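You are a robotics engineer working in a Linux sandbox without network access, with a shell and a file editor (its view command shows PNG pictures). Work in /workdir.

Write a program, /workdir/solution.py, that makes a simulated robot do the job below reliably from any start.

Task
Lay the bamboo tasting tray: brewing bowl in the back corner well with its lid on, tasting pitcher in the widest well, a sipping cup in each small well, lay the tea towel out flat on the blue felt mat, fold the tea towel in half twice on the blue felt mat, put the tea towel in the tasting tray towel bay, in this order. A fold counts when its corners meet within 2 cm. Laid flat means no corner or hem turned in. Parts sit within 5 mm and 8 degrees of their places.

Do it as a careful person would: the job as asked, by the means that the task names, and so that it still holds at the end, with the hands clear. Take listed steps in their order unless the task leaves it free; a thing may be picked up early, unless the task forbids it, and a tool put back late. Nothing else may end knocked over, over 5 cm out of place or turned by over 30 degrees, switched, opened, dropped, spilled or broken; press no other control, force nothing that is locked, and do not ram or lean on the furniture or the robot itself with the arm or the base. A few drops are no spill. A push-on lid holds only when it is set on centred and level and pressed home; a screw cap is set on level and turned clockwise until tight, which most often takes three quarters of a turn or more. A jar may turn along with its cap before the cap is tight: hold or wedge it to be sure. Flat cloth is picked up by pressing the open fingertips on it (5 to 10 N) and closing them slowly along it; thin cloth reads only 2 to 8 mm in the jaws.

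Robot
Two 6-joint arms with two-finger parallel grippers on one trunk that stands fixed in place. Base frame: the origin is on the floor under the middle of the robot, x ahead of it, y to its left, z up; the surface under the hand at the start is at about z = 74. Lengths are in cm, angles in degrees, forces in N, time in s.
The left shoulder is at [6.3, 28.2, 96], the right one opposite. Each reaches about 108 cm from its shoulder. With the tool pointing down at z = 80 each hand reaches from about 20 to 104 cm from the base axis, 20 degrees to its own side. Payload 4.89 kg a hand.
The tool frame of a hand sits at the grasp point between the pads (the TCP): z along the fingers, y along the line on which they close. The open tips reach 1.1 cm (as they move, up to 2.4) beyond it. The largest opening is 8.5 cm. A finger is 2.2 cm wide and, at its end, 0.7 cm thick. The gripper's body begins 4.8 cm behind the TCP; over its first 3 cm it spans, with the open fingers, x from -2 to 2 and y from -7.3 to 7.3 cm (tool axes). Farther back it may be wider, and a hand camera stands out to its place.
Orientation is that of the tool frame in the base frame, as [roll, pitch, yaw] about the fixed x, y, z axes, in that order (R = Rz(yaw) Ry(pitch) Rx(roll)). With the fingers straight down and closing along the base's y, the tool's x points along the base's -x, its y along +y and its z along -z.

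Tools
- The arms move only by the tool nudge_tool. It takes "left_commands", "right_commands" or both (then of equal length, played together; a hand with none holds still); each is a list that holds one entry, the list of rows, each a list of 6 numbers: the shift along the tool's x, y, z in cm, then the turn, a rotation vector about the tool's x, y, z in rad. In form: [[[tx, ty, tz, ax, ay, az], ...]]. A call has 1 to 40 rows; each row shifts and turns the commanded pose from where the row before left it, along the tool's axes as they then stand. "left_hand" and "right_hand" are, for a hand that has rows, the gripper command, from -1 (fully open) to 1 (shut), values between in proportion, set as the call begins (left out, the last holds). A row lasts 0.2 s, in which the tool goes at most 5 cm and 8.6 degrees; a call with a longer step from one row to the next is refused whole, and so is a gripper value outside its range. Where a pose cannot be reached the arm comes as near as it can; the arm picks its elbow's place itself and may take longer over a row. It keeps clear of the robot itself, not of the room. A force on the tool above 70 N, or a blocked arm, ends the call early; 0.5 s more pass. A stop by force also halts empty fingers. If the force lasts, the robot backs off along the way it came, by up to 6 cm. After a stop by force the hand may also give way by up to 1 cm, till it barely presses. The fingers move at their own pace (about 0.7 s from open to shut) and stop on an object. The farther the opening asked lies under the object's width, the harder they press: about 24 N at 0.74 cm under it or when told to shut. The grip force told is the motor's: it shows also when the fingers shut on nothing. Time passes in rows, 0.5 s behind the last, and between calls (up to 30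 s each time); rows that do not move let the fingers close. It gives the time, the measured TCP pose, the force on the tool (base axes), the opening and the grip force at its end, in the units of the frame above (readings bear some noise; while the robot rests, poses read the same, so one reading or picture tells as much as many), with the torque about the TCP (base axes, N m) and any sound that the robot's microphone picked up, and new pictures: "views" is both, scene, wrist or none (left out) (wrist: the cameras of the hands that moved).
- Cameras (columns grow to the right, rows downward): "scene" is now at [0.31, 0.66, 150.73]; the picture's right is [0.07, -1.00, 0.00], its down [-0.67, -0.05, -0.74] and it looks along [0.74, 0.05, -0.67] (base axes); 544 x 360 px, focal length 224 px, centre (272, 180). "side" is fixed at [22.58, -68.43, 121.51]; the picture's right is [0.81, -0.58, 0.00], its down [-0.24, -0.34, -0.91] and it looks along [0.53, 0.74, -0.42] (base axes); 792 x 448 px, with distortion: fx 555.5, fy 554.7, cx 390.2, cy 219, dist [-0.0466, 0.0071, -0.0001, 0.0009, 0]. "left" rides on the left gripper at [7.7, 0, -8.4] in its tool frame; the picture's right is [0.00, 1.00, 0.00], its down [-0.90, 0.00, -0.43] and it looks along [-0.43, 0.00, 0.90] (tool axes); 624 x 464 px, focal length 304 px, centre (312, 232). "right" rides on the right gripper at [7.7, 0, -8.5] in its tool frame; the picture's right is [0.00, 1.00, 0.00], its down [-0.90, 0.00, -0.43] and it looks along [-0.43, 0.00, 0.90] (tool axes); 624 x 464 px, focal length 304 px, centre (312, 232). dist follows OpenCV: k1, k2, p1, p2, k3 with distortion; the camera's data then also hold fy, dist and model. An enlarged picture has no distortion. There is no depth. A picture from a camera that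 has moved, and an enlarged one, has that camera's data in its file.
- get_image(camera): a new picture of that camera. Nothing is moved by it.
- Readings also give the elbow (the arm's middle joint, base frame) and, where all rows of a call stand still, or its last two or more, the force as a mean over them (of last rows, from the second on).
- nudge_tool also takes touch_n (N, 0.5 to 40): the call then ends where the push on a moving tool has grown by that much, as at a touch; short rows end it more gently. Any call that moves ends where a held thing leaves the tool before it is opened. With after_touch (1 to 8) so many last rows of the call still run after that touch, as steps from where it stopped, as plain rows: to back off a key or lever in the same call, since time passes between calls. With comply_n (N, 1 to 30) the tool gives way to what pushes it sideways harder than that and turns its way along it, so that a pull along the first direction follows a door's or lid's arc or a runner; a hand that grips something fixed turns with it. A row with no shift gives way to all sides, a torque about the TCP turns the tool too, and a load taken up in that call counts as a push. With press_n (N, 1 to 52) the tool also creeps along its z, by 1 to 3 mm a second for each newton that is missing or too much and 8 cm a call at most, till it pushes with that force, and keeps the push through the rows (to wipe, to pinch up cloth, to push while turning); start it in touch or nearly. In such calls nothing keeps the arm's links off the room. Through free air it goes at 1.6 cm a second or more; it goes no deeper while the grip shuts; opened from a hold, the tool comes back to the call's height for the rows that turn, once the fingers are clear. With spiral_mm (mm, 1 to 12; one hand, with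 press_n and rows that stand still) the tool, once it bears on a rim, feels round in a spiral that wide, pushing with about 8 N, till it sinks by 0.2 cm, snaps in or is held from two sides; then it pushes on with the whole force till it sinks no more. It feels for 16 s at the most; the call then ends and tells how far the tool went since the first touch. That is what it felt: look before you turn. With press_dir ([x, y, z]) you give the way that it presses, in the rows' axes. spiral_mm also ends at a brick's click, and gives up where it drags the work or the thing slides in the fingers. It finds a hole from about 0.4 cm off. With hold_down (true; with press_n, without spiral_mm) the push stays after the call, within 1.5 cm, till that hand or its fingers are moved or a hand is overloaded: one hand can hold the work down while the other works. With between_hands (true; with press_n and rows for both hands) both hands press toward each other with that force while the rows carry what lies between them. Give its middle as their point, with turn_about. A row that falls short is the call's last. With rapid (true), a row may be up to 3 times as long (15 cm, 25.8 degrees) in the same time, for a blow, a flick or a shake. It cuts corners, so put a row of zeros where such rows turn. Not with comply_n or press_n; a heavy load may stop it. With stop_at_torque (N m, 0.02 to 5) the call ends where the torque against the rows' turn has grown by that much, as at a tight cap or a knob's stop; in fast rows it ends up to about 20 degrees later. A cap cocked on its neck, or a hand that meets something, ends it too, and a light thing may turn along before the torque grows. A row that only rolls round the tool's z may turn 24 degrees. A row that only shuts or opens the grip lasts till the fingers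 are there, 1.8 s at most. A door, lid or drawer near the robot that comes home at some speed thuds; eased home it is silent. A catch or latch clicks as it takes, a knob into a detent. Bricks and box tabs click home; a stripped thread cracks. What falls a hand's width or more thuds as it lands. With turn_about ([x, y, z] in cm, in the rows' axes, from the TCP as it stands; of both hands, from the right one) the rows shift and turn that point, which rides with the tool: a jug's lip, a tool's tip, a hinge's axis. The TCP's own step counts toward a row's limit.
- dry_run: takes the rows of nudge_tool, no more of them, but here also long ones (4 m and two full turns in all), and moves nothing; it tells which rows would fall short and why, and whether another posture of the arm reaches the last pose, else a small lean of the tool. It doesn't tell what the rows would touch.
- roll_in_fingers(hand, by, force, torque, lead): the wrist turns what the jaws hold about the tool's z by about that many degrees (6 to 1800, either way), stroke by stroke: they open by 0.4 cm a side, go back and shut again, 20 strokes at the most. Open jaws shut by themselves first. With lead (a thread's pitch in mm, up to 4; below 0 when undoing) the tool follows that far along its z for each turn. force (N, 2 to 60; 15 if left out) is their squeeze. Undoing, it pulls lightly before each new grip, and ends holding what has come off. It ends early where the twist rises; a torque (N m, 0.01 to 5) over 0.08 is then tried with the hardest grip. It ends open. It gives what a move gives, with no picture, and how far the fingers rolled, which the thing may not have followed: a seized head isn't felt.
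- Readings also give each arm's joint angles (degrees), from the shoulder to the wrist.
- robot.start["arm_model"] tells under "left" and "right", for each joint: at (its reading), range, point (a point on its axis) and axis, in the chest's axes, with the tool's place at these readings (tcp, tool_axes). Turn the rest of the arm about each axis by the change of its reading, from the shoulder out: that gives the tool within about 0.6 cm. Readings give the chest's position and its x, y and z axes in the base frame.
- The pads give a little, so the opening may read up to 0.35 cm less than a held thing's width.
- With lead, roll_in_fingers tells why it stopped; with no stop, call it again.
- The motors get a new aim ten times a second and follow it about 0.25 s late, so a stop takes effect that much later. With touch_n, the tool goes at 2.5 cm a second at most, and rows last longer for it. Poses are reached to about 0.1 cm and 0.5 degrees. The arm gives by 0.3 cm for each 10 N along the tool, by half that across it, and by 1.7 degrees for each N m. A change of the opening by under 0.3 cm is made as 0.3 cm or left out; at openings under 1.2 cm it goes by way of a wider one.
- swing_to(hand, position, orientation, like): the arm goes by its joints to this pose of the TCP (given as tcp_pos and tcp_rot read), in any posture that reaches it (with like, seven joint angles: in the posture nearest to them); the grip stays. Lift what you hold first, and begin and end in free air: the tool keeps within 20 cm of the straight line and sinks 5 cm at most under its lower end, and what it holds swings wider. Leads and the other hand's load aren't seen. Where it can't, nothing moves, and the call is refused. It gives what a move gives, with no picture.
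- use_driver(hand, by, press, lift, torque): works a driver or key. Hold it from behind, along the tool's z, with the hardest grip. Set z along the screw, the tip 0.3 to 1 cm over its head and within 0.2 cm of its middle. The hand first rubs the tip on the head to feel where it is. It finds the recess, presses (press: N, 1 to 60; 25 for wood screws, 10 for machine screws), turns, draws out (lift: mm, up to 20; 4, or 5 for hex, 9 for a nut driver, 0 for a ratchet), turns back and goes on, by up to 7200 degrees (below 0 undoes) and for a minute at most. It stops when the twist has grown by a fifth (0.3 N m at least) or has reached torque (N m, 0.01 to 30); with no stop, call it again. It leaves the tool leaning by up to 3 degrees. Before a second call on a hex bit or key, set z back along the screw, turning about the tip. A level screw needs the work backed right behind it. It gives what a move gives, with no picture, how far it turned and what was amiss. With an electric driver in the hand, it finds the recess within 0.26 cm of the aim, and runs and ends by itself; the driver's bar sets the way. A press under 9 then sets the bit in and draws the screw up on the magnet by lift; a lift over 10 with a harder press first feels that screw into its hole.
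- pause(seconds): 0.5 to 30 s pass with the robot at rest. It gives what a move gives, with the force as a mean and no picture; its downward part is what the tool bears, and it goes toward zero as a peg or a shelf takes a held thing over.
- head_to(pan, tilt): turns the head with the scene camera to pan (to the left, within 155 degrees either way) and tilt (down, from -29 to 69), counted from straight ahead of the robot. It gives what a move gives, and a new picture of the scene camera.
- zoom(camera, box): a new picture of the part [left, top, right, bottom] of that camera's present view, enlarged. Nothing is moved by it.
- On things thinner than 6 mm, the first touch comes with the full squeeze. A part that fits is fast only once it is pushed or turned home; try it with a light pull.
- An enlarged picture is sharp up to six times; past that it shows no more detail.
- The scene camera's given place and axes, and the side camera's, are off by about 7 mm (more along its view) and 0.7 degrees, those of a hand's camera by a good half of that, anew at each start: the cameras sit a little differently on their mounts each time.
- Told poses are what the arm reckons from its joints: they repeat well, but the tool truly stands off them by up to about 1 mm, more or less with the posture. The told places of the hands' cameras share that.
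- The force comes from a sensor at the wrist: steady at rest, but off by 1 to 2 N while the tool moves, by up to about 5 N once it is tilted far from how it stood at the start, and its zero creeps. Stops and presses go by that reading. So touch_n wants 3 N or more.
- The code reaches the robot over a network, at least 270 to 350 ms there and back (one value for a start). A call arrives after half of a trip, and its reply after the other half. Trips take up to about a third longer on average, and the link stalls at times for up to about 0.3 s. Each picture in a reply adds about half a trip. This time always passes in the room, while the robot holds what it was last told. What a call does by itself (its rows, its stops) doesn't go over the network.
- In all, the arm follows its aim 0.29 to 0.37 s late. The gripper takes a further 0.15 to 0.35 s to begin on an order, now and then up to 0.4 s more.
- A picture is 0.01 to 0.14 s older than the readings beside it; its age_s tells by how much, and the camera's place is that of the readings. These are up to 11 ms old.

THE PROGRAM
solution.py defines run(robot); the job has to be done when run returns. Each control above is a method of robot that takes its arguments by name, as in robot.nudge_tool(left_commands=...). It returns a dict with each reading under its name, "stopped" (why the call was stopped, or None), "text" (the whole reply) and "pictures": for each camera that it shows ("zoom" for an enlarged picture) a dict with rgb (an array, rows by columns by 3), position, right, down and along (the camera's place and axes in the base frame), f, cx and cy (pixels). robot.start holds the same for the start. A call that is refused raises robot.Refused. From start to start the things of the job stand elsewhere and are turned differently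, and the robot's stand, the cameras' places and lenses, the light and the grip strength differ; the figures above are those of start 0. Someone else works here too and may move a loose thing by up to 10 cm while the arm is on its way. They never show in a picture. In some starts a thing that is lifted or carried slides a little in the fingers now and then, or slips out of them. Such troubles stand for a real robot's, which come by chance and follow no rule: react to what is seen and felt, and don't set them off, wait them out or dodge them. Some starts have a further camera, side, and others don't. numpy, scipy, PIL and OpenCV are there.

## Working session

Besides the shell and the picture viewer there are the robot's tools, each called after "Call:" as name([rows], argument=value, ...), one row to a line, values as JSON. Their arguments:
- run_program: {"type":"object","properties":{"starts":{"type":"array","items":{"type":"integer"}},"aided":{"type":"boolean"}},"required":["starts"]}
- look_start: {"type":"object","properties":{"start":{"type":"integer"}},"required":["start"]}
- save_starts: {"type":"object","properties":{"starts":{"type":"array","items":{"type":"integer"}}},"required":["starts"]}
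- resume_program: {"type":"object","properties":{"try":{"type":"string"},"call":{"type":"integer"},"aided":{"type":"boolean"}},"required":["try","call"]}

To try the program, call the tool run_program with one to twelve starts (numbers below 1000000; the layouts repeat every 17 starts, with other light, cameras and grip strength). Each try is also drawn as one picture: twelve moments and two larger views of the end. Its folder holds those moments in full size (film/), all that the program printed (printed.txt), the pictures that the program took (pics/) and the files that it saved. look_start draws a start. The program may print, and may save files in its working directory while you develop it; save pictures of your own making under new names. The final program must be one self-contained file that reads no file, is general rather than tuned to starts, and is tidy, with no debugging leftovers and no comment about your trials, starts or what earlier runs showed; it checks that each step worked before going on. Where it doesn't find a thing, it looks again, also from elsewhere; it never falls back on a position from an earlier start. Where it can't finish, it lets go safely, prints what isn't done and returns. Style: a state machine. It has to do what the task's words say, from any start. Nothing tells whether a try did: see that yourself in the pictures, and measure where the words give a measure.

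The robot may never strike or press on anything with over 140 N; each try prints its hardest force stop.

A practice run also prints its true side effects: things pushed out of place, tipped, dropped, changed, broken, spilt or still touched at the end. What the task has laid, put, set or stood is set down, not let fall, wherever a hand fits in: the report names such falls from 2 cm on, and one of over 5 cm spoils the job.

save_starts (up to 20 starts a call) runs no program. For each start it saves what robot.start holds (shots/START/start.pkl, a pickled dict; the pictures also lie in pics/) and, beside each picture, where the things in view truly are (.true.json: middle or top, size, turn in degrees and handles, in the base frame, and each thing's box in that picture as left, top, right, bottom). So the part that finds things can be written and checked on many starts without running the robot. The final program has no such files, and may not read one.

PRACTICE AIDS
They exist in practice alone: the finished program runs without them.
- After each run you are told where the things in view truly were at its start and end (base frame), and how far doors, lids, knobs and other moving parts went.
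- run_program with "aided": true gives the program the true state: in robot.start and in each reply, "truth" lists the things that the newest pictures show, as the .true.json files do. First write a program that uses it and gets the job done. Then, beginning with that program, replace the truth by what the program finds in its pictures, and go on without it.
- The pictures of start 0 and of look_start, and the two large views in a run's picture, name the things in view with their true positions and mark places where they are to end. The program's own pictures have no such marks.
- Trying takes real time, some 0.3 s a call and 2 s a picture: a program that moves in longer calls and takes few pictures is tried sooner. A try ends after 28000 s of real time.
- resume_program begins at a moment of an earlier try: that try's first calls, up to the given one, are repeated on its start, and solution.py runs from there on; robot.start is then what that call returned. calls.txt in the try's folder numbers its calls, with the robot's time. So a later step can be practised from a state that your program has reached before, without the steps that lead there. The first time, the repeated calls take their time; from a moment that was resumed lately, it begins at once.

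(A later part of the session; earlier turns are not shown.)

```bash
cd /workdir; cat src/p0_geometry.py src/p1_robot.py
```

```text
"""Lay the bamboo tasting tray, then spread, fold and stow the tea towel.

Lengths are in cm, angles in degrees, places in the robot's base frame.
"""
from collections import Counter
from dataclasses import dataclass, replace
from functools import cached_property
from itertools import combinations, permutations, product

import cv2
import numpy as np
from scipy import ndimage
from scipy.optimize import least_squares
from scipy.spatial.transform import Rotation

HANDS = ("left", "right")
SIDE = {"left": 1.0, "right": -1.0}
UP = np.array([0.0, 0.0, 1.0])
FINGERS_DOWN = np.diag([-1.0, 1.0, -1.0])
TABLE_Z = 74.0
MAX_OPENING = 8.5
MAT_Z = TABLE_Z + 0.4
# The table top's extent about the middle of the mat, and how far the walls stand off it.
TABLE_FRONT, TABLE_BACK, TABLE_LEFT = -22.5, 32.5, 63.5
WALL_GAP = 1.7

# Colours as hue, spread of the hue and least saturation.
BLUE = (222, 25, 0.25)
BAMBOO = (36, 13, 0.28)
RED = (5, 17, 0.30)


class Trouble(Exception):
    """A step cannot be carried out."""


# ---------------------------------------------------------------- geometry

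def unit(v):
    v = np.asarray(v, float)
    return v / max(np.linalg.norm(v), 1e-9)


def dist(a, b):
    return float(np.linalg.norm(np.asarray(a, float) - b))


def heading(v):
    return float(np.degrees(np.arctan2(v[1], v[0])))


def direction(angle):
    return np.array([np.cos(np.radians(angle)), np.sin(np.radians(angle))])


def wrap(angle, period=360.0):
    return (angle + period / 2) % period - period / 2


def lifted(xy, z):
    """Points of the plane, put at height z."""
    xy = np.asarray(xy, float)[..., :2]
    return np.concatenate([xy, np.broadcast_to(z, xy.shape[:-1])[..., None]], -1)


def turn(axis, angle):
    return Rotation.from_rotvec(unit(axis) * np.radians(angle)).as_matrix()


def tool_down(yaw=0.0, lean=0.0):
    """Fingers down and closing across the heading yaw; a positive lean points them along it."""
    return turn(UP, yaw) @ turn((0, -1, 0), lean) @ FINGERS_DOWN


def tip_reach(opening):
    """How far the fingertips stand beyond the TCP."""
    return 2.4 - 5.7 * (1 - np.sqrt(1 - ((opening / 2 - 0.55) / 5.7) ** 2))


def gripper_points(position, rotation, opening):
    """Points on the outside of the fingers, the gripper's body and the camera."""
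    tip, pad = tip_reach(opening), opening / 2
    profile = [(1.1, pad, tip), (1.1, pad + 0.7, tip), (1.1, pad + 0.9, tip - 1.5), (1.1, pad + 1.3, tip - 3),
               (1.6, pad + 2.8, tip - 4.5), (2.0, pad + 3.1, -4.8), (2.0, pad / 2, -4.8), (10.0, 2.2, -8.0)]
    local = [(x * across, y * side, z) for x, y, z in profile for across in (-1, 0, 1) for side in (-1, 1)
             if x < 5 or across > 0]
    return position + np.array(local) @ rotation.T


def beads(a, b, radius, count):
    """A capsule as rows of x, y, z, radius."""
    return np.column_stack([np.linspace(a, b, count), np.full(count, radius)])


def gap(first, second):
    """The least clearance between two sets of spheres."""
    apart = np.linalg.norm(first[:, None, :3] - second[None, :, :3], axis=-1)
    return float((apart - first[:, None, 3] - second[None, :, 3]).min())


@dataclass
class Rect:
    """A rectangle in the plane; size[0] runs along the heading yaw."""
    centre: np.ndarray
    yaw: float
    size: np.ndarray

    @classmethod
    def around(cls, points):
        """The smallest rectangle round the points, with its yaw within 45 degrees of straight ahead."""
        centre, size, angle = cv2.minAreaRect(np.asarray(points, np.float32))
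        yaw = wrap(angle, 90.0)
        return cls(np.array(centre), yaw, np.array(size if round((angle - yaw) / 90) % 2 == 0 else size[::-1]))

    @property
    def axes(self):
        return np.array([direction(self.yaw), direction(self.yaw + 90)])

    def at(self, *local):
        return self.centre + np.array(local) @ self.axes

    def local(self, points):
        return (np.asarray(points, float)[..., :2] - self.centre) @ self.axes.T

    def outside(self, points):
        """How far the points lie outside the rectangle; negative inside."""
        return (np.abs(self.local(points)) - self.size / 2).max(-1)




# ---------------------------------------------------------------- arms and cameras

class Arm:
    """Closed-form kinematics of one arm, in the elbow-up posture that it starts in."""

    def __init__(self, start, hand):
        model = start["arm_model"][hand]
        point, axis = np.array(model["point"]), np.array(model["axis"])
        self.base = point[0] + start["chest position"]
        self.side = SIDE[hand]
        across = axis[1]

        def in_plane(v):
            return np.linalg.norm(v - across * (v @ across))

        self.upper = in_plane(point[3] - point[1])
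        self.fore = in_plane(point[4] - point[3])
        self.offset = abs((point[5] - point[0]) @ across)
        self.wrist_link = abs((point[6] - point[5]) @ axis[5])
        self.tool_link = abs((model["tcp"] - point[5]) @ axis[6])

    def solve(self, position, rotation):
        """The joints' places for a tool pose, the reach left over and the wrist's roll."""
        wrist = position - self.tool_link * rotation[:, 2]
        flat = (wrist - self.base)[:2]
        swing = np.degrees(np.arcsin(min(1.0, self.offset / np.linalg.norm(flat))))
        ahead = lifted(direction(heading(flat) + self.side * swing), 0.0)
        left = np.cross(UP, ahead)
        link = unit(np.cross(rotation[:, 2], left))
        knuckle = wrist - self.wrist_link * link
        end = knuckle + self.side * self.offset * left
        span = dist(end, self.base)
        along = (span ** 2 + self.upper ** 2 - self.fore ** 2) / (2 * span)
        chord = unit(end - self.base)
        rise = np.sqrt(max(self.upper ** 2 - along ** 2, 0.0))
        return dict(wrist=wrist, knuckle=knuckle, end=end, outward=self.side * left,
                    elbow=self.base + along * chord + rise * np.cross(chord, left),
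                    spare=self.upper + self.fore - span,
                    roll=np.degrees(np.arctan2(rotation[:, 1] @ link, -rotation[:, 0] @ link)))

    def reaches(self, position, rotation, spare=0.5):
        joints = self.solve(position, rotation)
        return joints["spare"] >= spare and abs(joints["roll"]) < 168

    def blendable(self, position, rotation):
        """A pose as place, yaw and lean, so that blends of two never wind the wrist past its stop."""
        *_, z, w = Rotation.from_matrix(rotation @ FINGERS_DOWN).as_quat()
        ahead = heading(position - self.base) + 10 * self.side
        yaw = ahead + wrap(np.degrees(2 * np.arctan2(z, w)) - ahead)
        lean = Rotation.from_matrix(turn(UP, -yaw) @ rotation @ FINGERS_DOWN).as_rotvec()
        return np.r_[position, np.radians(yaw), lean[:2]]

    @staticmethod
    def unblended(numbers):
        spin = Rotation.from_rotvec(numbers[3] * UP) * Rotation.from_rotvec([*numbers[4:], 0.0])
        return numbers[:3], spin.as_matrix() @ FINGERS_DOWN

    def spheres(self, position, rotation):
        """The forearm, the wrist, the gripper's body and the camera."""
        j = self.solve(position, rotation)
        link = unit(j["wrist"] - j["knuckle"])

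        def on_tool(*local):
            return position + rotation @ local

        return np.vstack([
            beads(j["elbow"], j["elbow"] - 14 * j["outward"], 5.8, 3),
            beads(j["elbow"], j["end"], 4.2, 9),
            beads(j["end"] + 2 * j["outward"], j["knuckle"], 4.2, 5),
            beads(j["knuckle"] - 2 * link, j["wrist"], 4.2, 4),
            beads(j["wrist"] - 2 * rotation[:, 2], on_tool(0, 0, -11), 4.3, 5),
            beads(on_tool(0, -4.5, -6), on_tool(0, 4.5, -6), 2.6, 4),
            beads(on_tool(8, 0, -9.5), on_tool(8, 0, -9.5), 3.0, 1)])


def white_balance(rgb):
    """Gains that make the pale, bright parts of a picture grey."""
    colours = rgb[::4, ::4].reshape(-1, 3) + 1.0
    pale = colours[colours.min(1) > 0.68 * colours.max(1)]
    if len(pale) < 200:
        return np.ones(3)
    pale = pale[pale.sum(1) >= np.percentile(pale.sum(1), 60)]
    return 1 / np.median(pale / pale.mean(1, keepdims=True), 0)


@dataclass
class View:
    """A picture with the pose and the lens of its camera."""
    rgb: np.ndarray
    position: np.ndarray
    axes: np.ndarray
    focal: float
    centre: np.ndarray
    clear: np.ndarray

    @classmethod
    def of(cls, picture, gains):
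        axes = np.column_stack([picture["right"], picture["down"], picture["along"]])
        rgb = (picture["rgb"] * gains / 255).astype(np.float32)
        return cls(rgb, np.array(picture["position"], float), Rotation.from_matrix(axes).as_matrix(),
                   picture["f"], np.array([picture["cx"], picture["cy"]]), np.ones(rgb.shape[:2], np.float32))

    def without_fingers(self, position, rotation, opening=MAX_OPENING):
        """The same picture with the gripper marked as hiding what lies behind it."""
        clear = self.clear.copy()
        tip, pad = tip_reach(opening), opening / 2
        boxes = [((-2.0, 2.0), (-7.6, 7.6), (-6.5, -4.7))]
        for side in (-1, 1):
            boxes.append(((-1.35, 1.35), (side * (pad - 0.2), side * (pad + 1.0)), (-3.5, tip + 0.25)))
            boxes.append(((-1.7, 1.7), (side * (pad - 0.5), side * (pad + 3.3)), (-5.0, tip - 4.1)))
        for box in boxes:
            corners = self.project(position + np.array(list(product(*box))) @ rotation.T)
            cv2.fillConvexPoly(clear, cv2.convexHull(np.clip(corners, -9999, 9999).astype(np.int32)), 0.0)
        return replace(self, clear=clear)

    @cached_property
    def hsv(self):
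        return cv2.cvtColor(cv2.GaussianBlur(self.rgb, (0, 0), 0.8), cv2.COLOR_RGB2HSV)

    def coloured(self, colour):
        """1 where the picture shows that colour, else 0."""
        hue, spread, saturation = colour
        return ((np.abs(wrap(self.hsv[..., 0] - hue)) < spread) & (self.hsv[..., 1] > saturation)
                & (self.hsv[..., 2] > 0.07)).astype(np.float32)

    def shifted(self, error):
        """The same picture with a mounting error (cm and rad, in the camera's axes) taken out."""
        return replace(self, position=self.position + self.axes @ error[:3],
                       axes=self.axes @ Rotation.from_rotvec(error[3:6]).as_matrix())

    def project(self, points):
        local = (np.asarray(points, float) - self.position) @ self.axes
        return self.centre + self.focal * local[..., :2] / np.maximum(local[..., 2:], 1e-3)

    def rays(self, pixels):
        return lifted((np.asarray(pixels, float) - self.centre) / self.focal, 1.0) @ self.axes.T

    def on_plane(self, pixels, z):
        rays = self.rays(pixels)
        return (self.position + rays * (z - self.position[2]) / rays[..., 2:])[..., :2]

    def sample(self, image, points, outside=0.0):
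        """The values of an image of this view's size at a 2-D array of points."""
        uv = np.clip(self.project(points) - 0.5, -9, 9999).astype(np.float32)
        return cv2.remap(image, uv[..., 0], uv[..., 1], cv2.INTER_LINEAR,
                         borderMode=cv2.BORDER_CONSTANT, borderValue=(outside,) * 3)


class Body:
    """The robot's controls in terms of poses in the base frame. A path is a list of (position, rotation)."""

    def __init__(self, robot):
        self.robot = robot
        self.state = robot.start
        self.arm = {hand: Arm(robot.start, hand) for hand in HANDS}
        self.camera_error = {hand: np.zeros(6) for hand in HANDS}
        self.gains = {name: white_balance(picture["rgb"]) for name, picture in robot.start["pictures"].items()}
        self.walls = np.full(2, np.inf)

    def position(self, hand):
        return np.array(self.state[hand + "_tcp_pos"], float)

    def rotation(self, hand):
        return Rotation.from_euler("xyz", self.state[hand + "_tcp_rot"], degrees=True).as_matrix()

    def pose(self, hand):
        return self.position(hand), self.rotation(hand)

    def opening(self, hand):
        return self.state[hand + "_grip_width"]

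    def squeeze(self, hand):
        return self.state[hand + "_finger_force"]

    def force(self, hand):
        return np.array(self.state.get(hand + "_mean force", self.state[hand + "_ft_force"]), float)

    def look(self, hand):
        picture = self.robot.get_image(camera=hand)["pictures"][hand]
        view = View.of(picture, self.gains[hand]).shifted(self.camera_error[hand])
        return view.without_fingers(*self.pose(hand), self.opening(hand))

    def room(self, poses):
        """The least clearance of the arms from the walls and from each other; negative if out of reach."""
        if not all(self.arm[hand].reaches(*pose) for hand, pose in poses.items()):
            return -9.0
        balls = {hand: self.arm[hand].spheres(*poses.get(hand, self.pose(hand))) for hand in HANDS}
        return min(gap(*balls.values()), *((self.walls - balls[hand][:, :2] - balls[hand][:, 3:]).min()
                                           for hand in poses))

    def steps(self, paths, step=4.5, start=None):
        """The poses, row by row, that take the hands along their paths in step with each other."""
        now = {hand: self.arm[hand].blendable(*(start[hand] if start else self.pose(hand))) for hand in paths}
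        steps = []
        for goals in zip(*paths.values()):
            ends = {hand: self.arm[hand].blendable(*goal) for hand, goal in zip(paths, goals)}
            legs = [ends[hand] - now[hand] for hand in paths]
            count = max(max(np.linalg.norm(leg[:3]) / step, (abs(leg[3]) + np.linalg.norm(leg[4:])) / 0.148)
                        for leg in legs)
            for share in np.linspace(0, 1, int(count) + 2)[1:]:
                steps.append({hand: Arm.unblended(now[hand] + share * leg) for hand, leg in zip(paths, legs)})
            now = ends
        return steps

    def is_free(self, paths, start=None):
        return all(self.room(poses) > 0.3 for poses in self.steps(paths, start=start))

    def move(self, paths, step=4.5, opening=None, settle=0, **options):
        """Follow the paths; gives the reason if the hands did not get to their ends."""
        rows = {hand: [] for hand in paths}
        last = {hand: self.pose(hand) for hand in paths}
        for poses in self.steps(paths, step):
            for hand, (position, rotation) in poses.items():
                before, axes = last[hand]
                rows[hand].append([*((position - before) @ axes).tolist(),
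                                   *Rotation.from_matrix(axes.T @ rotation).as_rotvec().tolist()])
            last = poses
        rows = {hand: part + [[0.0] * 6] * settle for hand, part in rows.items()}
        for first in range(0, len(next(iter(rows.values()))), 40):
            call = {hand + "_commands": [part[first:first + 40]] for hand, part in rows.items()}
            if opening is not None and first == 0:
                call.update({hand + "_hand": float(1 - 2 * opening / MAX_OPENING) for hand in rows})
            self.state = self.robot.nudge_tool(**call, **options)
            if self.state["stopped"]:
                return self.state["stopped"]
        if "press_n" not in options and any(
                dist(self.position(hand), position) > 1.0 or np.trace(self.rotation(hand).T @ rotation) < 2.99
                for hand, (position, rotation) in last.items()):
            return "the arm fell short"
        return None

    def go(self, paths, **options):
        """A move through free air, which has to be possible and to arrive."""
        if not self.is_free(paths):
            raise Trouble("no free way for the arm")
        reason = self.move(paths, **options)
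        if reason:
            raise Trouble(reason)

    def travel(self, hand, pose, **options):
        """Go to a pose above the table, by way of open space where the straight way is not free."""
        here = self.pose(hand)
        hub = np.array([68.0, 24.0 * SIDE[hand], max(here[0][2], pose[0][2], TABLE_Z + 20)])
        ways = [[pose], [(hub, here[1]), (hub, pose[1]), pose], [(hub, tool_down()), pose]]
        self.go({hand: next((way for way in ways if self.is_free({hand: way})), ways[0])}, **options)

    def hold(self, hands, rows=1, **options):
        """Rows that stand still, for working the fingers or pressing."""
        return self.move({hand: [] for hand in hands}, settle=rows, **options)

    def shift(self, hands, by, **options):
        return self.move({hand: [(self.position(hand) + by, self.rotation(hand))] for hand in hands}, **options)
```

```bash
cd /workdir; cat src/p2_mat.py src/p3_tray.py
```

```text
# ---------------------------------------------------------------- the mat and the cameras

def largest(mask):
    """The largest connected part of a mask."""
    labels, count = ndimage.label(mask)
    return labels == 1 + np.argmax(np.bincount(labels.ravel(), minlength=2)[1:]) if count else labels > 0


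def mat_outline(view):
    """Pixels on the mat's edge, where it borders on the bare table."""
    mat = ndimage.binary_fill_holes(largest(ndimage.binary_opening(view.coloured(BLUE) * view.clear > 0, iterations=2)))
    if mat.sum() < 2000:
        return np.zeros((0, 2))
    light = cv2.GaussianBlur(view.rgb[..., 0], (0, 0), 0.8)
    dark, bright = ndimage.minimum_filter(light, 9), ndimage.maximum_filter(light, 9)
    rim = ndimage.binary_dilation(mat, iterations=3) & ~ndimage.binary_erosion(mat, iterations=3)
    hidden = (view.clear == 0) | (view.coloured(RED) + view.coloured(BAMBOO) > 0)
    rim &= (bright > 1.6 * dark) & ~ndimage.binary_dilation(hidden, iterations=5, border_value=1)
    level = light - (dark + bright) / 2
    points = []
    for step in np.eye(2, dtype=int):
        following = np.roll(level, -step[::-1], (0, 1))
        rows, columns = np.nonzero(rim & (level * following < 0))
        share = level[rows, columns] / (level - following)[rows, columns]
        points.append(np.column_stack([columns, rows]) + 0.5 + share[:, None] * step)
    return np.vstack(points)


def calibrate(views):
    """A camera's mounting error and the mat, from the mat's outline in views with different headings."""
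    outlines = [mat_outline(view)[::3] for view in views]
    if min(map(len, outlines)) < 50:
        return None
    guess = Rect.around(np.vstack([view.on_plane(pixels, MAT_Z) for view, pixels in zip(views, outlines)]))

    def misses(p):
        """The outline's distances from the rectangle, as angles of view."""
        mat = Rect(p[6:8], p[8], p[9:])
        moved = [view.shifted(p) for view in views]
        return np.concatenate([mat.outside(view.on_plane(pixels, MAT_Z)) / (view.position[2] - MAT_Z)
                               for view, pixels in zip(moved, outlines)])

    def cost(p, tolerance):
        fit = tolerance * np.tanh(misses(p) / tolerance)
        return np.r_[fit / 0.0007 * np.sqrt(8 * len(views) / len(fit)), p[:3] / 0.5, p[3:6] / 0.007]

    p = np.r_[np.zeros(6), guess.centre, guess.yaw, guess.size]
    for tolerance in (0.05, 0.01, 0.003):
        p = least_squares(cost, p, args=(tolerance,), x_scale="jac").x
    if np.percentile(np.abs(misses(p)), 75) > 0.004:
        return None
    return p[:6], Rect(p[6:8], p[8], p[9:])


# ---------------------------------------------------------------- the tray and the tea things

@dataclass(frozen=True)
class Kind:
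    """A round tea thing: its circular edges as (radius, height), and where the pads take it."""
    name: str
    count: int
    radius: float
    height: float
    edges: tuple
    grip_width: float
    bite: float
    blue: bool = False


BOWL = Kind("brewing bowl", 1, 3.2, 4.8, ((3.2, 4.8), (2.97, 4.8)), 6.35, 2.0)
LID = Kind("lid", 1, 3.25, 2.58, ((3.23, 0.72), (1.02, 2.58), (0.82, 2.58)), 2.0, 0.82)
PITCHER = Kind("tasting pitcher", 1, 2.6, 4.8, ((2.51, 4.8), (2.2, 4.8)), 5.0, 2.2)
CUP = Kind("sipping cup", 2, 2.4, 2.75, ((2.36, 2.65), (2.06, 2.7)), 4.75, 1.7, blue=True)
KINDS = (BOWL, LID, PITCHER, CUP)

TRAY_SIZE = np.array([21.6, 35.6])
TRAY_WALL = 0.6
RIM_Z, DECK_Z, WELL_Z, BAY_Z = TABLE_Z + 2.2, TABLE_Z + 1.8, TABLE_Z + 1.4, TABLE_Z + 0.6
DECK_EDGE = 3.5
LID_SEAT = 4.4
LEAST_SCORE = 0.29
HOVER = 10.0
# The wells in the tray's axes, in the order in which they are filled, with their radii.
WELLS = ((BOWL, (5.0, 13.5), 2.15), (PITCHER, (5.0, 6.8), 2.6), (CUP, (-5.0, 13.5), 1.85), (CUP, (-5.0, 6.8), 1.85))


@dataclass
class Thing:
    kind: Kind
    foot: np.ndarray
    score: float = 1.0

    @property
    def top(self):
        return self.foot[2] + self.kind.height

    def clearance(self, points):
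        return float(np.maximum(np.linalg.norm(points[:, :2] - self.foot[:2], axis=1) - self.kind.radius,
                                points[:, 2] - self.top).min())


class Patch:
    """A horizontal grid onto which pictures are laid; its first index runs along x."""

    def __init__(self, centre, half, step):
        self.step = step
        count = 2 * np.round(np.broadcast_to(half, 2) / step).astype(int) + 1
        self.low = np.asarray(centre, float)[:2] - step * (count // 2)
        self.points = self.place(np.moveaxis(np.indices(count), 0, -1))
        self.known_edges = {}

    def place(self, index):
        return self.low + self.step * np.asarray(index, float)

    def seen(self, view, image, z):
        return view.sample(image, lifted(self.points, z))

    def edges(self, views, z):
        """Edges at height z, summed over the views: their doubled angles as complex numbers, and the views' count."""
        if z in self.known_edges:
            return self.known_edges[z]
        field, count = 0, 0
        for view in views:
            image = cv2.GaussianBlur(self.seen(view, view.rgb, z), (0, 0), 0.06 / self.step)
            slope = (cv2.Sobel(image, -1, 0, 1) + 1j * cv2.Sobel(image, -1, 1, 0)) / (8 * self.step)
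            strongest = cv2.dilate((np.abs(slope) ** 2).mean(-1), np.ones((2 * round(0.12 / self.step) + 1,) * 2))
            faint = 0.25 * (image.mean(-1) + 0.1)
            clear = cv2.erode(self.seen(view, view.clear, z), np.ones((7, 7)))
            field = field + clear * (slope ** 2).mean(-1) / (strongest + faint ** 2)
            count = count + clear
        self.known_edges[z] = field, count
        return field, count

    def ring_fit(self, edges, radius):
        """For every centre, how well the edges follow a circle of that radius, from -1 to 1."""
        offset = Patch((0, 0), radius + 2 * self.step, self.step).points @ (1, 1j)
        ring = np.maximum(1 - np.abs(np.abs(offset) - radius) / self.step, 0)
        ring /= ring.sum()
        spokes = ring * np.exp(2j * np.angle(offset))
        field, count = edges
        fit = correlate(field.real, spokes.real) + correlate(field.imag, spokes.imag)
        return fit / np.maximum(correlate(count, ring), 0.7)

    def peak(self, field):
        """The place of a field's highest value, between the grid's points."""
        index = np.array(np.unravel_index(np.argmax(field), field.shape))
        around = np.pad(field, 1, mode="edge")[index[0]:index[0] + 3, index[1]:index[1] + 3]
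        lines = np.array([around[:, 1], around[1]])
        return self.place(index + (lines[:, 2] - lines[:, 0]) / (2 * lines @ (-1, 2, -1) + 1e-6))


def correlate(field, kernel):
    return cv2.filter2D(field.astype(np.float32), -1, kernel, borderType=cv2.BORDER_CONSTANT)


def likeness(patch, views, kind, foot_z):
    """For every place of the patch, how much the pictures look like that thing standing there."""
    weights = np.sqrt([radius for radius, _ in kind.edges])
    fit = np.average([patch.ring_fit(patch.edges(views, foot_z + height), radius)
                      for radius, height in kind.edges], 0, weights)
    radius, height = kind.edges[0]
    right, count = 0, 0
    for view in views:
        colour = view.coloured(BLUE) if kind.blue else (view.hsv[..., 1] < 0.22).astype(np.float32)
        right = right + patch.seen(view, colour * view.clear, foot_z + height)
        count = count + patch.seen(view, view.clear, foot_z + height)
    disc = (np.linalg.norm(Patch((0, 0), radius, patch.step).points, axis=-1) < radius).astype(np.float32)
    return fit * np.clip(correlate(right, disc) / (0.6 * correlate(count, disc) + 1), 0, 1)


def locate(views, kind, foot, reach):
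    """The best match for a thing of this kind within reach of a place."""
    patch = Patch(foot, reach + kind.radius + 0.5, 0.06)
    field = likeness(patch, views, kind, foot[2]) * (np.abs(patch.points - foot[:2]).max(-1) <= reach)
    return Thing(kind, lifted(patch.peak(field), foot[2]), float(field.max()))


def find_things(views, area, tray, mat):
    """The tea things that stand upright in an area, on the table, the mat or the tray."""
    table = Patch(area.centre, area.size / 2, 0.12)
    deck, bay = (Patch(tray.at(0, middle), 13.0, 0.12) for middle in (10.5, -6.8))
    floors = [(table, TABLE_Z, tray.outside(table.points) > 1, KINDS),
              (deck, WELL_Z, tray.outside(deck.points) < 0, KINDS),
              (deck, WELL_Z + LID_SEAT, tray.outside(deck.points) < 0, [LID]),
              (bay, BAY_Z, bay_of(tray).outside(bay.points) < 0, KINDS)]
    matches = []
    for patch, z, where, kinds in floors:
        for kind in kinds:
            field = likeness(patch, views, kind, z) * where
            for xy in patch.place(np.argwhere((field > 0.2) & (field == ndimage.maximum_filter(field, 25)))):
                matches.append(locate(views, kind, lifted(xy, MAT_Z if mat.outside(xy) < 0 else z), 0.5))
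    things = []
    for match in sorted(matches, key=lambda thing: -thing.score):
        if (match.score > LEAST_SCORE and sum(thing.kind is match.kind for thing in things) < match.kind.count
                and all(dist(thing.foot[:2], match.foot[:2]) > 4.2 or stacked(thing, match) for thing in things)):
            things.append(match)
    return things


def spout_heading(views, pitcher):
    """The heading in which the bright rim bulges outward."""
    angles = np.arange(0.0, 360.0, 2.0)
    points = lifted(pitcher.foot[:2] + np.multiply.outer([2.25, 2.62, 2.95], direction(angles).T), pitcher.top)
    bulge = sum((view.sample(view.rgb, points).mean(-1).T @ (-0.7, 1, -0.3)) * view.sample(view.clear, points).min(0)
                for view in views)
    return angles[np.argmax(ndimage.gaussian_filter1d(bulge, 3, mode="wrap"))]


def bay_of(tray):
    near = TRAY_WALL - TRAY_SIZE[1] / 2
    return Rect(tray.at(0, (near + DECK_EDGE) / 2), tray.yaw,
                np.array([TRAY_SIZE[0] - 2 * TRAY_WALL, DECK_EDGE - near]))


def tray_clearance(tray, points):
    beside = np.maximum(tray.outside(points), -bay_of(tray).outside(points))
    return float(np.maximum(beside, points[:, 2] - RIM_Z + 0.6).min())


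def stacked(first, second):
    return {first.kind, second.kind} == {BOWL, LID} and abs(first.foot[2] - second.foot[2]) > LID_SEAT - 1


def tray_edges():
    """Points on the tray's edges in its own axes, with the edges' normals, by height."""
    def outline(half):
        along = np.linspace(-0.95, 0.95, 24)
        return [(point * half, normal) for side in (-1, 1) for t in along
                for point, normal in ((np.array([side, t]), 0.0), (np.array([t, side]), 90.0))]

    deck = [(np.add(centre, radius * direction(angle)), angle)
            for _, centre, radius in WELLS for angle in range(0, 360, 15)]
    deck += [(np.array([x, DECK_EDGE]), 90.0) for x in np.linspace(-9, 9, 24)]
    return {RIM_Z: outline(TRAY_SIZE / 2) + outline(TRAY_SIZE / 2 - TRAY_WALL), DECK_Z: deck}


def rough_place(views, colour, z, area):
    """The rectangle round the largest stretch of a colour in an area."""
    patch = Patch(area.centre, area.size / 2, 0.4)
    votes = sum(patch.seen(view, view.coloured(colour) * view.clear, z) for view in views)
    count = sum(patch.seen(view, view.clear, z) for view in views)
    mask = largest(ndimage.binary_opening(ndimage.binary_closing(votes > 0.5 * count + 0.01), np.ones((15, 15))))
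    return Rect.around(patch.points[mask]) if mask.sum() * patch.step ** 2 > 150 else None


def fit_tray(views, guess, reach):
    """The tray's pose that suits the pictures' edges best near a guess, and how well it does."""
    patch = Patch(guess.centre, 21 + reach, 0.08)
    layers = [(patch.edges(views, z), np.array([point for point, _ in model]) @ (1, 1j),
               np.radians([normal for _, normal in model])) for z, model in tray_edges().items()]

    def fit(poses):
        spin = np.exp(1j * np.radians(poses[:, 2:]))
        total = seen = 0
        for (field, count), points, normals in layers:
            at = points * spin + (poses[:, :2] @ (1, 1j))[:, None]
            index = np.round((np.dstack([at.real, at.imag]) - patch.low) / patch.step).astype(int)
            index = tuple(np.clip(index, 0, len(field) - 1).transpose(2, 0, 1))
            total = total + (field[index] * np.exp(-2j * normals) / spin ** 2).real.sum(1)
            seen = seen + count[index].sum(1)
        return total / np.maximum(seen, 150)

    best = np.r_[guess.centre, guess.yaw]
    for span, steps in ((reach, round(reach / 0.14)), (0.2, 5)):
        line = np.linspace(-span, span, 2 * steps + 1)
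        poses = best + np.array(list(product(line, line, 3 * line)))
        scores = np.concatenate([fit(part) for part in np.array_split(poses, 1 + len(poses) // 2000)])
        best = poses[np.argmax(scores)]
    return Rect(best[:2], best[2], TRAY_SIZE), scores.max()


def find_tray(views, area):
    """The tray, with the deck at the end that its second axis points to."""
    rough = rough_place(views, BAMBOO, RIM_Z, area)
    if rough is None:
        return None
    yaw = rough.yaw + (90 if rough.size[0] > rough.size[1] else 0)
    tray, score = max((fit_tray(views, Rect(rough.centre, yaw + flip, TRAY_SIZE), 1.4) for flip in (0, 180)),
                      key=lambda result: result[1])
    return tray if score > LEAST_SCORE else None
```

```bash
cd /workdir; cat src/p4_serve.py src/p8_job.py
```

```text
# ---------------------------------------------------------------- taking and setting down tea things

@dataclass
class Grip:
    """How the tool stands to a thing's foot: its yaw, and its lean about the closing line."""
    kind: Kind
    yaw: float
    lean: float

    @property
    def opening(self):
        return min(self.kind.grip_width + 1.8, MAX_OPENING)

    def pose(self, foot):
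        """The lowest corner of the pads goes down by the thing's bite below its top."""
        rotation = tool_down(self.yaw, self.lean)
        sine, cosine = np.sin(np.radians(self.lean)), np.cos(np.radians(self.lean))
        aside = 0.7 * sine
        depth = (self.kind.bite - (1.1 - abs(aside)) * abs(sine)) / cosine
        return foot + self.kind.height * UP + rotation @ (-aside, 0, depth - tip_reach(self.kind.grip_width)), rotation


def raised(pose, by):
    return pose[0] + by * UP, pose[1]


class Table:
    """What is known of the things on the table, and the planning of grips among them."""

    def __init__(self, body, mat):
        self.body, self.mat = body, mat
        self.tray = None
        self.things = []

    def clearance(self, points, but):
        return min([tray_clearance(self.tray, points), points[:, 2].min() - TABLE_Z + 0.5]
                   + [thing.clearance(points) for thing in self.things if not any(thing is other for other in but)])

    def grip_cost(self, grip, foot, but):
        """Infinite where the arm cannot come down on the place; else lower the more room it has."""
        pose = grip.pose(foot)
        arm_room = min(self.body.room({"left": raised(pose, by)}) for by in (0.0, HOVER))
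        if arm_room < 0.8:
            return np.inf
        finger_room = min(self.clearance(gripper_points(*pose, opening), but)
                          for opening in (grip.opening, grip.kind.grip_width))
        if finger_room < 0.15:
            return np.inf
        return 60 * max(1.0 - finger_room, 0) + 10 * max(2.5 - arm_room, 0) + 0.02 * abs(grip.yaw + 60)

    def best_release(self, grip, goal, but, turn_by):
        """The cost and the grip for setting a held thing down, turned by the wanted angle if it can be."""
        wanted = grip.yaw + (turn_by or 0.0)
        options = [replace(grip, yaw=wrap(wanted + more)) for more in range(0, 360, 15)]
        return min(((self.grip_cost(option, goal, but)
                     + abs(wrap(option.yaw - wanted)) * (0.02 if turn_by is None else 2.0), option)
                    for option in options), key=lambda pair: pair[0])

    def plan_grip(self, thing, goal, but, turn_by):
        """The grip that suits both the thing's place and its goal best, with as little lean as may be."""
        best, least = None, np.inf
        for lean in sorted(range(-45, 46, 5), key=abs):
            lean_cost = abs(lean) * (1.0 if thing.kind is LID else 0.4)
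            if lean_cost > least:
                break
            grips = [Grip(thing.kind, yaw, lean) for yaw in range(-180, 180, 15)]
            for cost, grip in sorted(((self.grip_cost(grip, thing.foot, [thing]) + lean_cost, grip)
                                      for grip in grips), key=lambda pair: pair[0])[:1 if turn_by is None else 8]:
                if cost < least:
                    cost += self.best_release(grip, goal, but, turn_by)[0]
                    best, least = (grip, cost) if cost < least else (best, least)
        if best is None:
            raise Trouble(f"no way to take the {thing.kind.name}")
        return best

    def carry_path(self, grip, foot, release, goal, but):
        """The lowest way from foot to above goal on which thing and hand pass everything."""
        aside = np.cross(UP, unit(lifted(goal - foot, 0.0)))
        outline = lifted(grip.kind.radius * direction(np.arange(0, 360, 30)).T, 0.0)
        middle = replace(grip, yaw=np.mean([np.degrees(self.body.arm["left"].blendable(*end)[3])
                                            for end in (grip.pose(foot), release.pose(goal))]))
        offset = grip.pose(np.zeros(3))
        for z, detour in product(max(RIM_Z, goal[2], foot[2]) + np.arange(1.5, 11), (0, -7, 7, -14, 14)):
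            path = [grip.pose(lifted(foot, z)), middle.pose(lifted((foot + goal) / 2 + detour * aside, z)),
                    release.pose(lifted(goal, z))]
            poses = [step["left"] for step in self.body.steps({"left": path[1:]}, 1.5, {"left": path[0]})]
            points = np.vstack([np.vstack([gripper_points(position, rotation, grip.kind.grip_width),
                                           position - rotation @ offset[1].T @ offset[0] + outline])
                                for position, rotation in poses])
            beside = min(self.clearance(gripper_points(*pose, grip.kind.grip_width), but) for pose in path[::2])
            ends = min(self.clearance(lifted(end, z) + outline, but) for end in (foot, goal))
            if (self.clearance(points, but) > min(1.2, beside - 0.1, ends - 0.1) and
                    self.body.is_free({"left": path[1:]}, {"left": path[0]})):
                return path
        raise Trouble(f"no way to carry the {grip.kind.name}")


# ---------------------------------------------------------------- the job

class Job:
    """A state machine: each state is a method that does one step, checks it and gives the next state."""

    def __init__(self, robot):
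        self.robot = robot
        self.body = Body(robot)
        self.mat = self.table = None
        self.visits = Counter()
        self.to_do = ["lay the tea things in the tray", "lay the towel out flat", "fold the towel twice",
                      "put the towel in the bay"]
        self.fallback = self.find_mat
        self.bowl_offset = np.zeros(2)
        self.thing = self.grip = self.turn_by = self.well = None

    def run(self):
        state = self.find_mat
        while state is not None:
            self.visits[state.__name__] += 1
            if self.visits[state.__name__] > MOST_VISITS.get(state.__name__, 12):
                break
            try:
                state = state()
            except (Trouble, self.robot.Refused) as trouble:
                print(f"{state.__name__}: {trouble}")
                self.let_go()
                state = self.fallback
        self.let_go()
        print("Not done: " + "; ".join(self.to_do) if self.to_do else "Done.")

    def let_go(self):
        """Set down whatever the hands hold, open them and lift them clear."""
        body = self.body
        for hand in HANDS:
            if body.squeeze(hand) > 2 and body.opening(hand) > 1.2:
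                body.shift([hand], (TABLE_Z + 2 - body.position(hand)[2]) * UP, step=0.3, touch_n=4)
                body.hold([hand], opening=min(body.opening(hand) + 1.8, MAX_OPENING))
            if body.position(hand)[2] < TABLE_Z + 14:
                body.shift([hand], (TABLE_Z + 15 - body.position(hand)[2]) * UP)
            if body.opening(hand) < MAX_OPENING - 0.3:
                body.hold([hand], opening=MAX_OPENING)

    def park(self, hand):
        place = self.mat.centre + (-17, 34 * SIDE[hand])
        self.body.travel(hand, (lifted(place, TABLE_Z + 28), tool_down()), opening=MAX_OPENING)

    # ---- finding the work place

    def find_mat(self):
        """Find the mat with the head's camera, turning the head if it isn't in the picture."""
        pan = (0, 30, -30)[(self.visits["find_mat"] - 1) % 3]
        view = View.of(self.robot.head_to(pan=pan, tilt=45)["pictures"]["scene"], self.body.gains["scene"])
        view = replace(view, clear=(view.hsv[..., 0] > 211).astype(np.float32) + (view.hsv[..., 0] < 190))
        self.mat = rough_place([view], BLUE, MAT_Z, Rect(np.array([82.0, 0.0]), 0.0, np.array([70.0, 150.0])))
        if self.mat is None:
            return self.find_mat
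        return self.calibrate_cameras

    def calibrate_cameras(self):
        """Each hand looks at the mat from several sides, which shows how its camera is really mounted."""
        body = self.body
        for hand, other in (("right", "left"), ("left", "right")):
            self.park(other)
            body.camera_error[hand], views = np.zeros(6), []
            for x, y, z, yaw, lean in ((-4, 3, 29, 80, 0), (-11, 8, 26, 0, 0), (0, 0, 14, 0, 0),
                                       (-1, 3, 16, -90, -15), (-4, 3, 29, -90, 0)):
                place = lifted(self.mat.centre + (x, y * SIDE[hand]), TABLE_Z + z)
                body.travel(hand, (place, tool_down(yaw * SIDE[hand], lean)), opening=MAX_OPENING, settle=1)
                views.append(body.look(hand))
            result = calibrate(views)
            if result is None:
                raise Trouble("the mat's outline is not clear")
            body.camera_error[hand], self.mat = result
        body.walls = self.mat.centre + (TABLE_BACK, TABLE_LEFT) + WALL_GAP
        self.table = Table(body, self.mat)
        self.fallback = self.inspect_tray
        return self.inspect_tray

    # ---- the tea things

    def survey(self):
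        """Look over the table's left part, and from further places if something is missing."""
        body, table, views = self.body, self.table, []
        area = Rect(self.mat.centre + (5, 25), 0.0, np.array([58.0, 80.0]))
        for places in (((-1, 8), (5, 24), (9, 41), (-5, 41)), ((-12, -5), (-8, 20), (10, 30), (-8, 48))):
            for place in sorted(places, key=lambda place: place[1], reverse=body.position("left")[1] > 22):
                body.travel("left", (lifted(self.mat.centre + place, TABLE_Z + 23), tool_down(-110, -25)), settle=1)
                views.append(body.look("left"))
            table.tray = find_tray(views, area)
            if table.tray is None:
                continue
            table.things = find_things(views, area, table.tray, self.mat)
            lid = self.seated(LID, lifted(table.tray.at(*WELLS[0][1]), WELL_Z + LID_SEAT), 1.5)
            if lid is not None:
                table.things = [thing for thing in table.things if thing.kind is not BOWL]
                table.things.append(Thing(BOWL, lifted(table.tray.at(*WELLS[0][1] + self.bowl_offset), WELL_Z)))
            if len(table.things) + (self.grip is not None) >= sum(kind.count for kind in KINDS):
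                break
        if table.tray is None:
            raise Trouble("the tray is not to be seen")
        return views

    def seated(self, kind, goal, within=0.35):
        return next((thing for thing in self.table.things if thing.kind is kind
                     and dist(thing.foot[:2], goal[:2]) < within and abs(thing.foot[2] - goal[2]) < 0.5), None)

    def goal(self, kind, well):
        if kind is LID:
            return lifted(self.table.tray.at(*well + self.bowl_offset), WELL_Z + LID_SEAT)
        return lifted(self.table.tray.at(*well), WELL_Z)

    def inspect_tray(self):
        """See which things sit in their places, and choose the next one."""
        self.grip = None
        views, table, done = self.survey(), self.table, []
        for kind, well, _ in (WELLS[0], (LID, *WELLS[0][1:]), *WELLS[1:]):
            goal = self.goal(kind, well)
            thing = self.seated(kind, goal)
            if thing is None:
                break
            done.append(thing)
            if kind is BOWL:
                self.bowl_offset = table.tray.local(thing.foot) - well
        else:
            self.to_do.pop(0)
            return self.after_tray()
        spare = [thing for thing in table.things if thing.kind is kind and not any(thing is d for d in done)]
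        if not spare:
            raise Trouble(f"the {kind.name} is not to be seen")
        self.thing, self.well = min(spare, key=lambda thing: dist(thing.foot, goal)), well
        self.turn_by = wrap(table.tray.yaw - spout_heading(views, self.thing)) if kind is PITCHER else None
        return self.take_thing

    def ignored(self):
        """The things that the held one may come close to."""
        return [self.thing] + [thing for thing in self.table.things if thing.kind is BOWL and self.thing.kind is LID
                               and thing.foot[2] > TABLE_Z + 1]

    def take_thing(self):
        """Come down on the thing, looking again on the way, and grip it."""
        body, table, thing = self.body, self.table, self.thing
        kind = thing.kind
        grip = table.plan_grip(thing, self.goal(kind, self.well), self.ignored(), self.turn_by)
        body.travel("left", raised(grip.pose(thing.foot), HOVER), opening=MAX_OPENING, settle=1)
        for height in (kind.bite + 1.5, 0.0):
            view = body.look("left")
            seen = locate([view], kind, thing.foot, 1.0)
            if seen.score < LEAST_SCORE or dist(seen.foot, thing.foot) > 0.7 or self.neighbour_moved(view):
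                self.let_go()
                return self.inspect_tray
            thing.foot = seen.foot
            if height:
                body.go({"left": [raised(grip.pose(thing.foot), height)]}, step=2.5, opening=grip.opening, settle=1)
        if body.move({"left": [grip.pose(thing.foot)]}, step=0.3, touch_n=5):
            if body.position("left")[2] > grip.pose(thing.foot)[0][2] + 0.4:
                raise Trouble(f"the fingers met something beside the {kind.name}")
            body.shift(["left"], 0.12 * UP)
        body.hold(["left"], opening=max(kind.grip_width - 1.2, 0.0))
        if abs(body.opening("left") - kind.grip_width) > 0.55 or body.squeeze("left") < 5:
            body.hold(["left"], opening=grip.opening)
            raise Trouble(f"the {kind.name} is not in the fingers")
        self.grip = grip
        return self.seat_thing

    def neighbour_moved(self, view):
        """Whether a thing that this picture should show is gone from its place."""
        for thing in self.table.things:
            rim = lifted(thing.foot[:2] + thing.kind.radius * direction(np.arange(0, 360, 30)).T, thing.top)
            if (thing is not self.thing and thing.foot[2] < TABLE_Z + 1 and dist(thing.foot, self.thing.foot) < 18
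                    and view.sample(view.clear, rim[None]).min() > 0.9
                    and locate([view], thing.kind, thing.foot, 0.8).score < 0.7 * LEAST_SCORE):
                return True
        return False

    def held_foot(self, view, expected):
        """Where the held thing's foot really is, should it have slid in the fingers."""
        matches = [locate([view], self.thing.kind, expected - drop * UP, 1.2) for drop in np.arange(-0.3, 1.6, 0.1)]
        best = max(matches, key=lambda match: match.score)
        return best.foot if best.score > LEAST_SCORE and dist(best.foot, expected) > 0.2 else expected

    def seat_thing(self):
        """Carry the thing low to its place, check both in a picture, and lower it till it touches."""
        body, table, grip = self.body, self.table, self.grip
        kind, goal = grip.kind, self.goal(grip.kind, self.well)
        foot = body.position("left") - grip.pose(np.zeros(3))[0]
        cost, release = table.best_release(grip, goal, self.ignored(), self.turn_by)
        if cost == np.inf:
            raise Trouble(f"no room to set the {kind.name} down")
        path = table.carry_path(grip, foot, release, goal, self.ignored())
        body.go({"left": path[:1]}, step=1.2)
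        body.go({"left": path[1:]}, step=2.5, settle=2)
        if body.opening("left") < kind.grip_width - 0.8:
            raise Trouble(f"the {kind.name} has left the fingers")
        view = body.look("left")
        foot = self.held_foot(view, body.position("left") - release.pose(np.zeros(3))[0])
        tray, score = fit_tray([view], table.tray, 0.45)
        self.trace(view, foot, tray, score, release)
        shift = goal - foot
        if shift[2] < -0.9:
            body.go({"left": [(body.position("left") + shift + 0.8 * UP, release.pose(goal)[1])]}, step=1.0, settle=1)
        touched = body.shift(["left"], -1.4 * UP, step=0.1, touch_n=3.5)
        self.trace2(touched, release.pose(goal)[0])
        body.hold(["left"], opening=release.opening)
        body.shift(["left"], (HOVER - 2) * UP, step=2.0)
        body.hold(["left"], opening=MAX_OPENING)
        return self.inspect_tray


MOST_VISITS = {"find_mat": 6, "calibrate_cameras": 3, "inspect_tray": 20, "take_thing": 16, "seat_thing": 14}


def run(robot):
    Job(robot).run()
```

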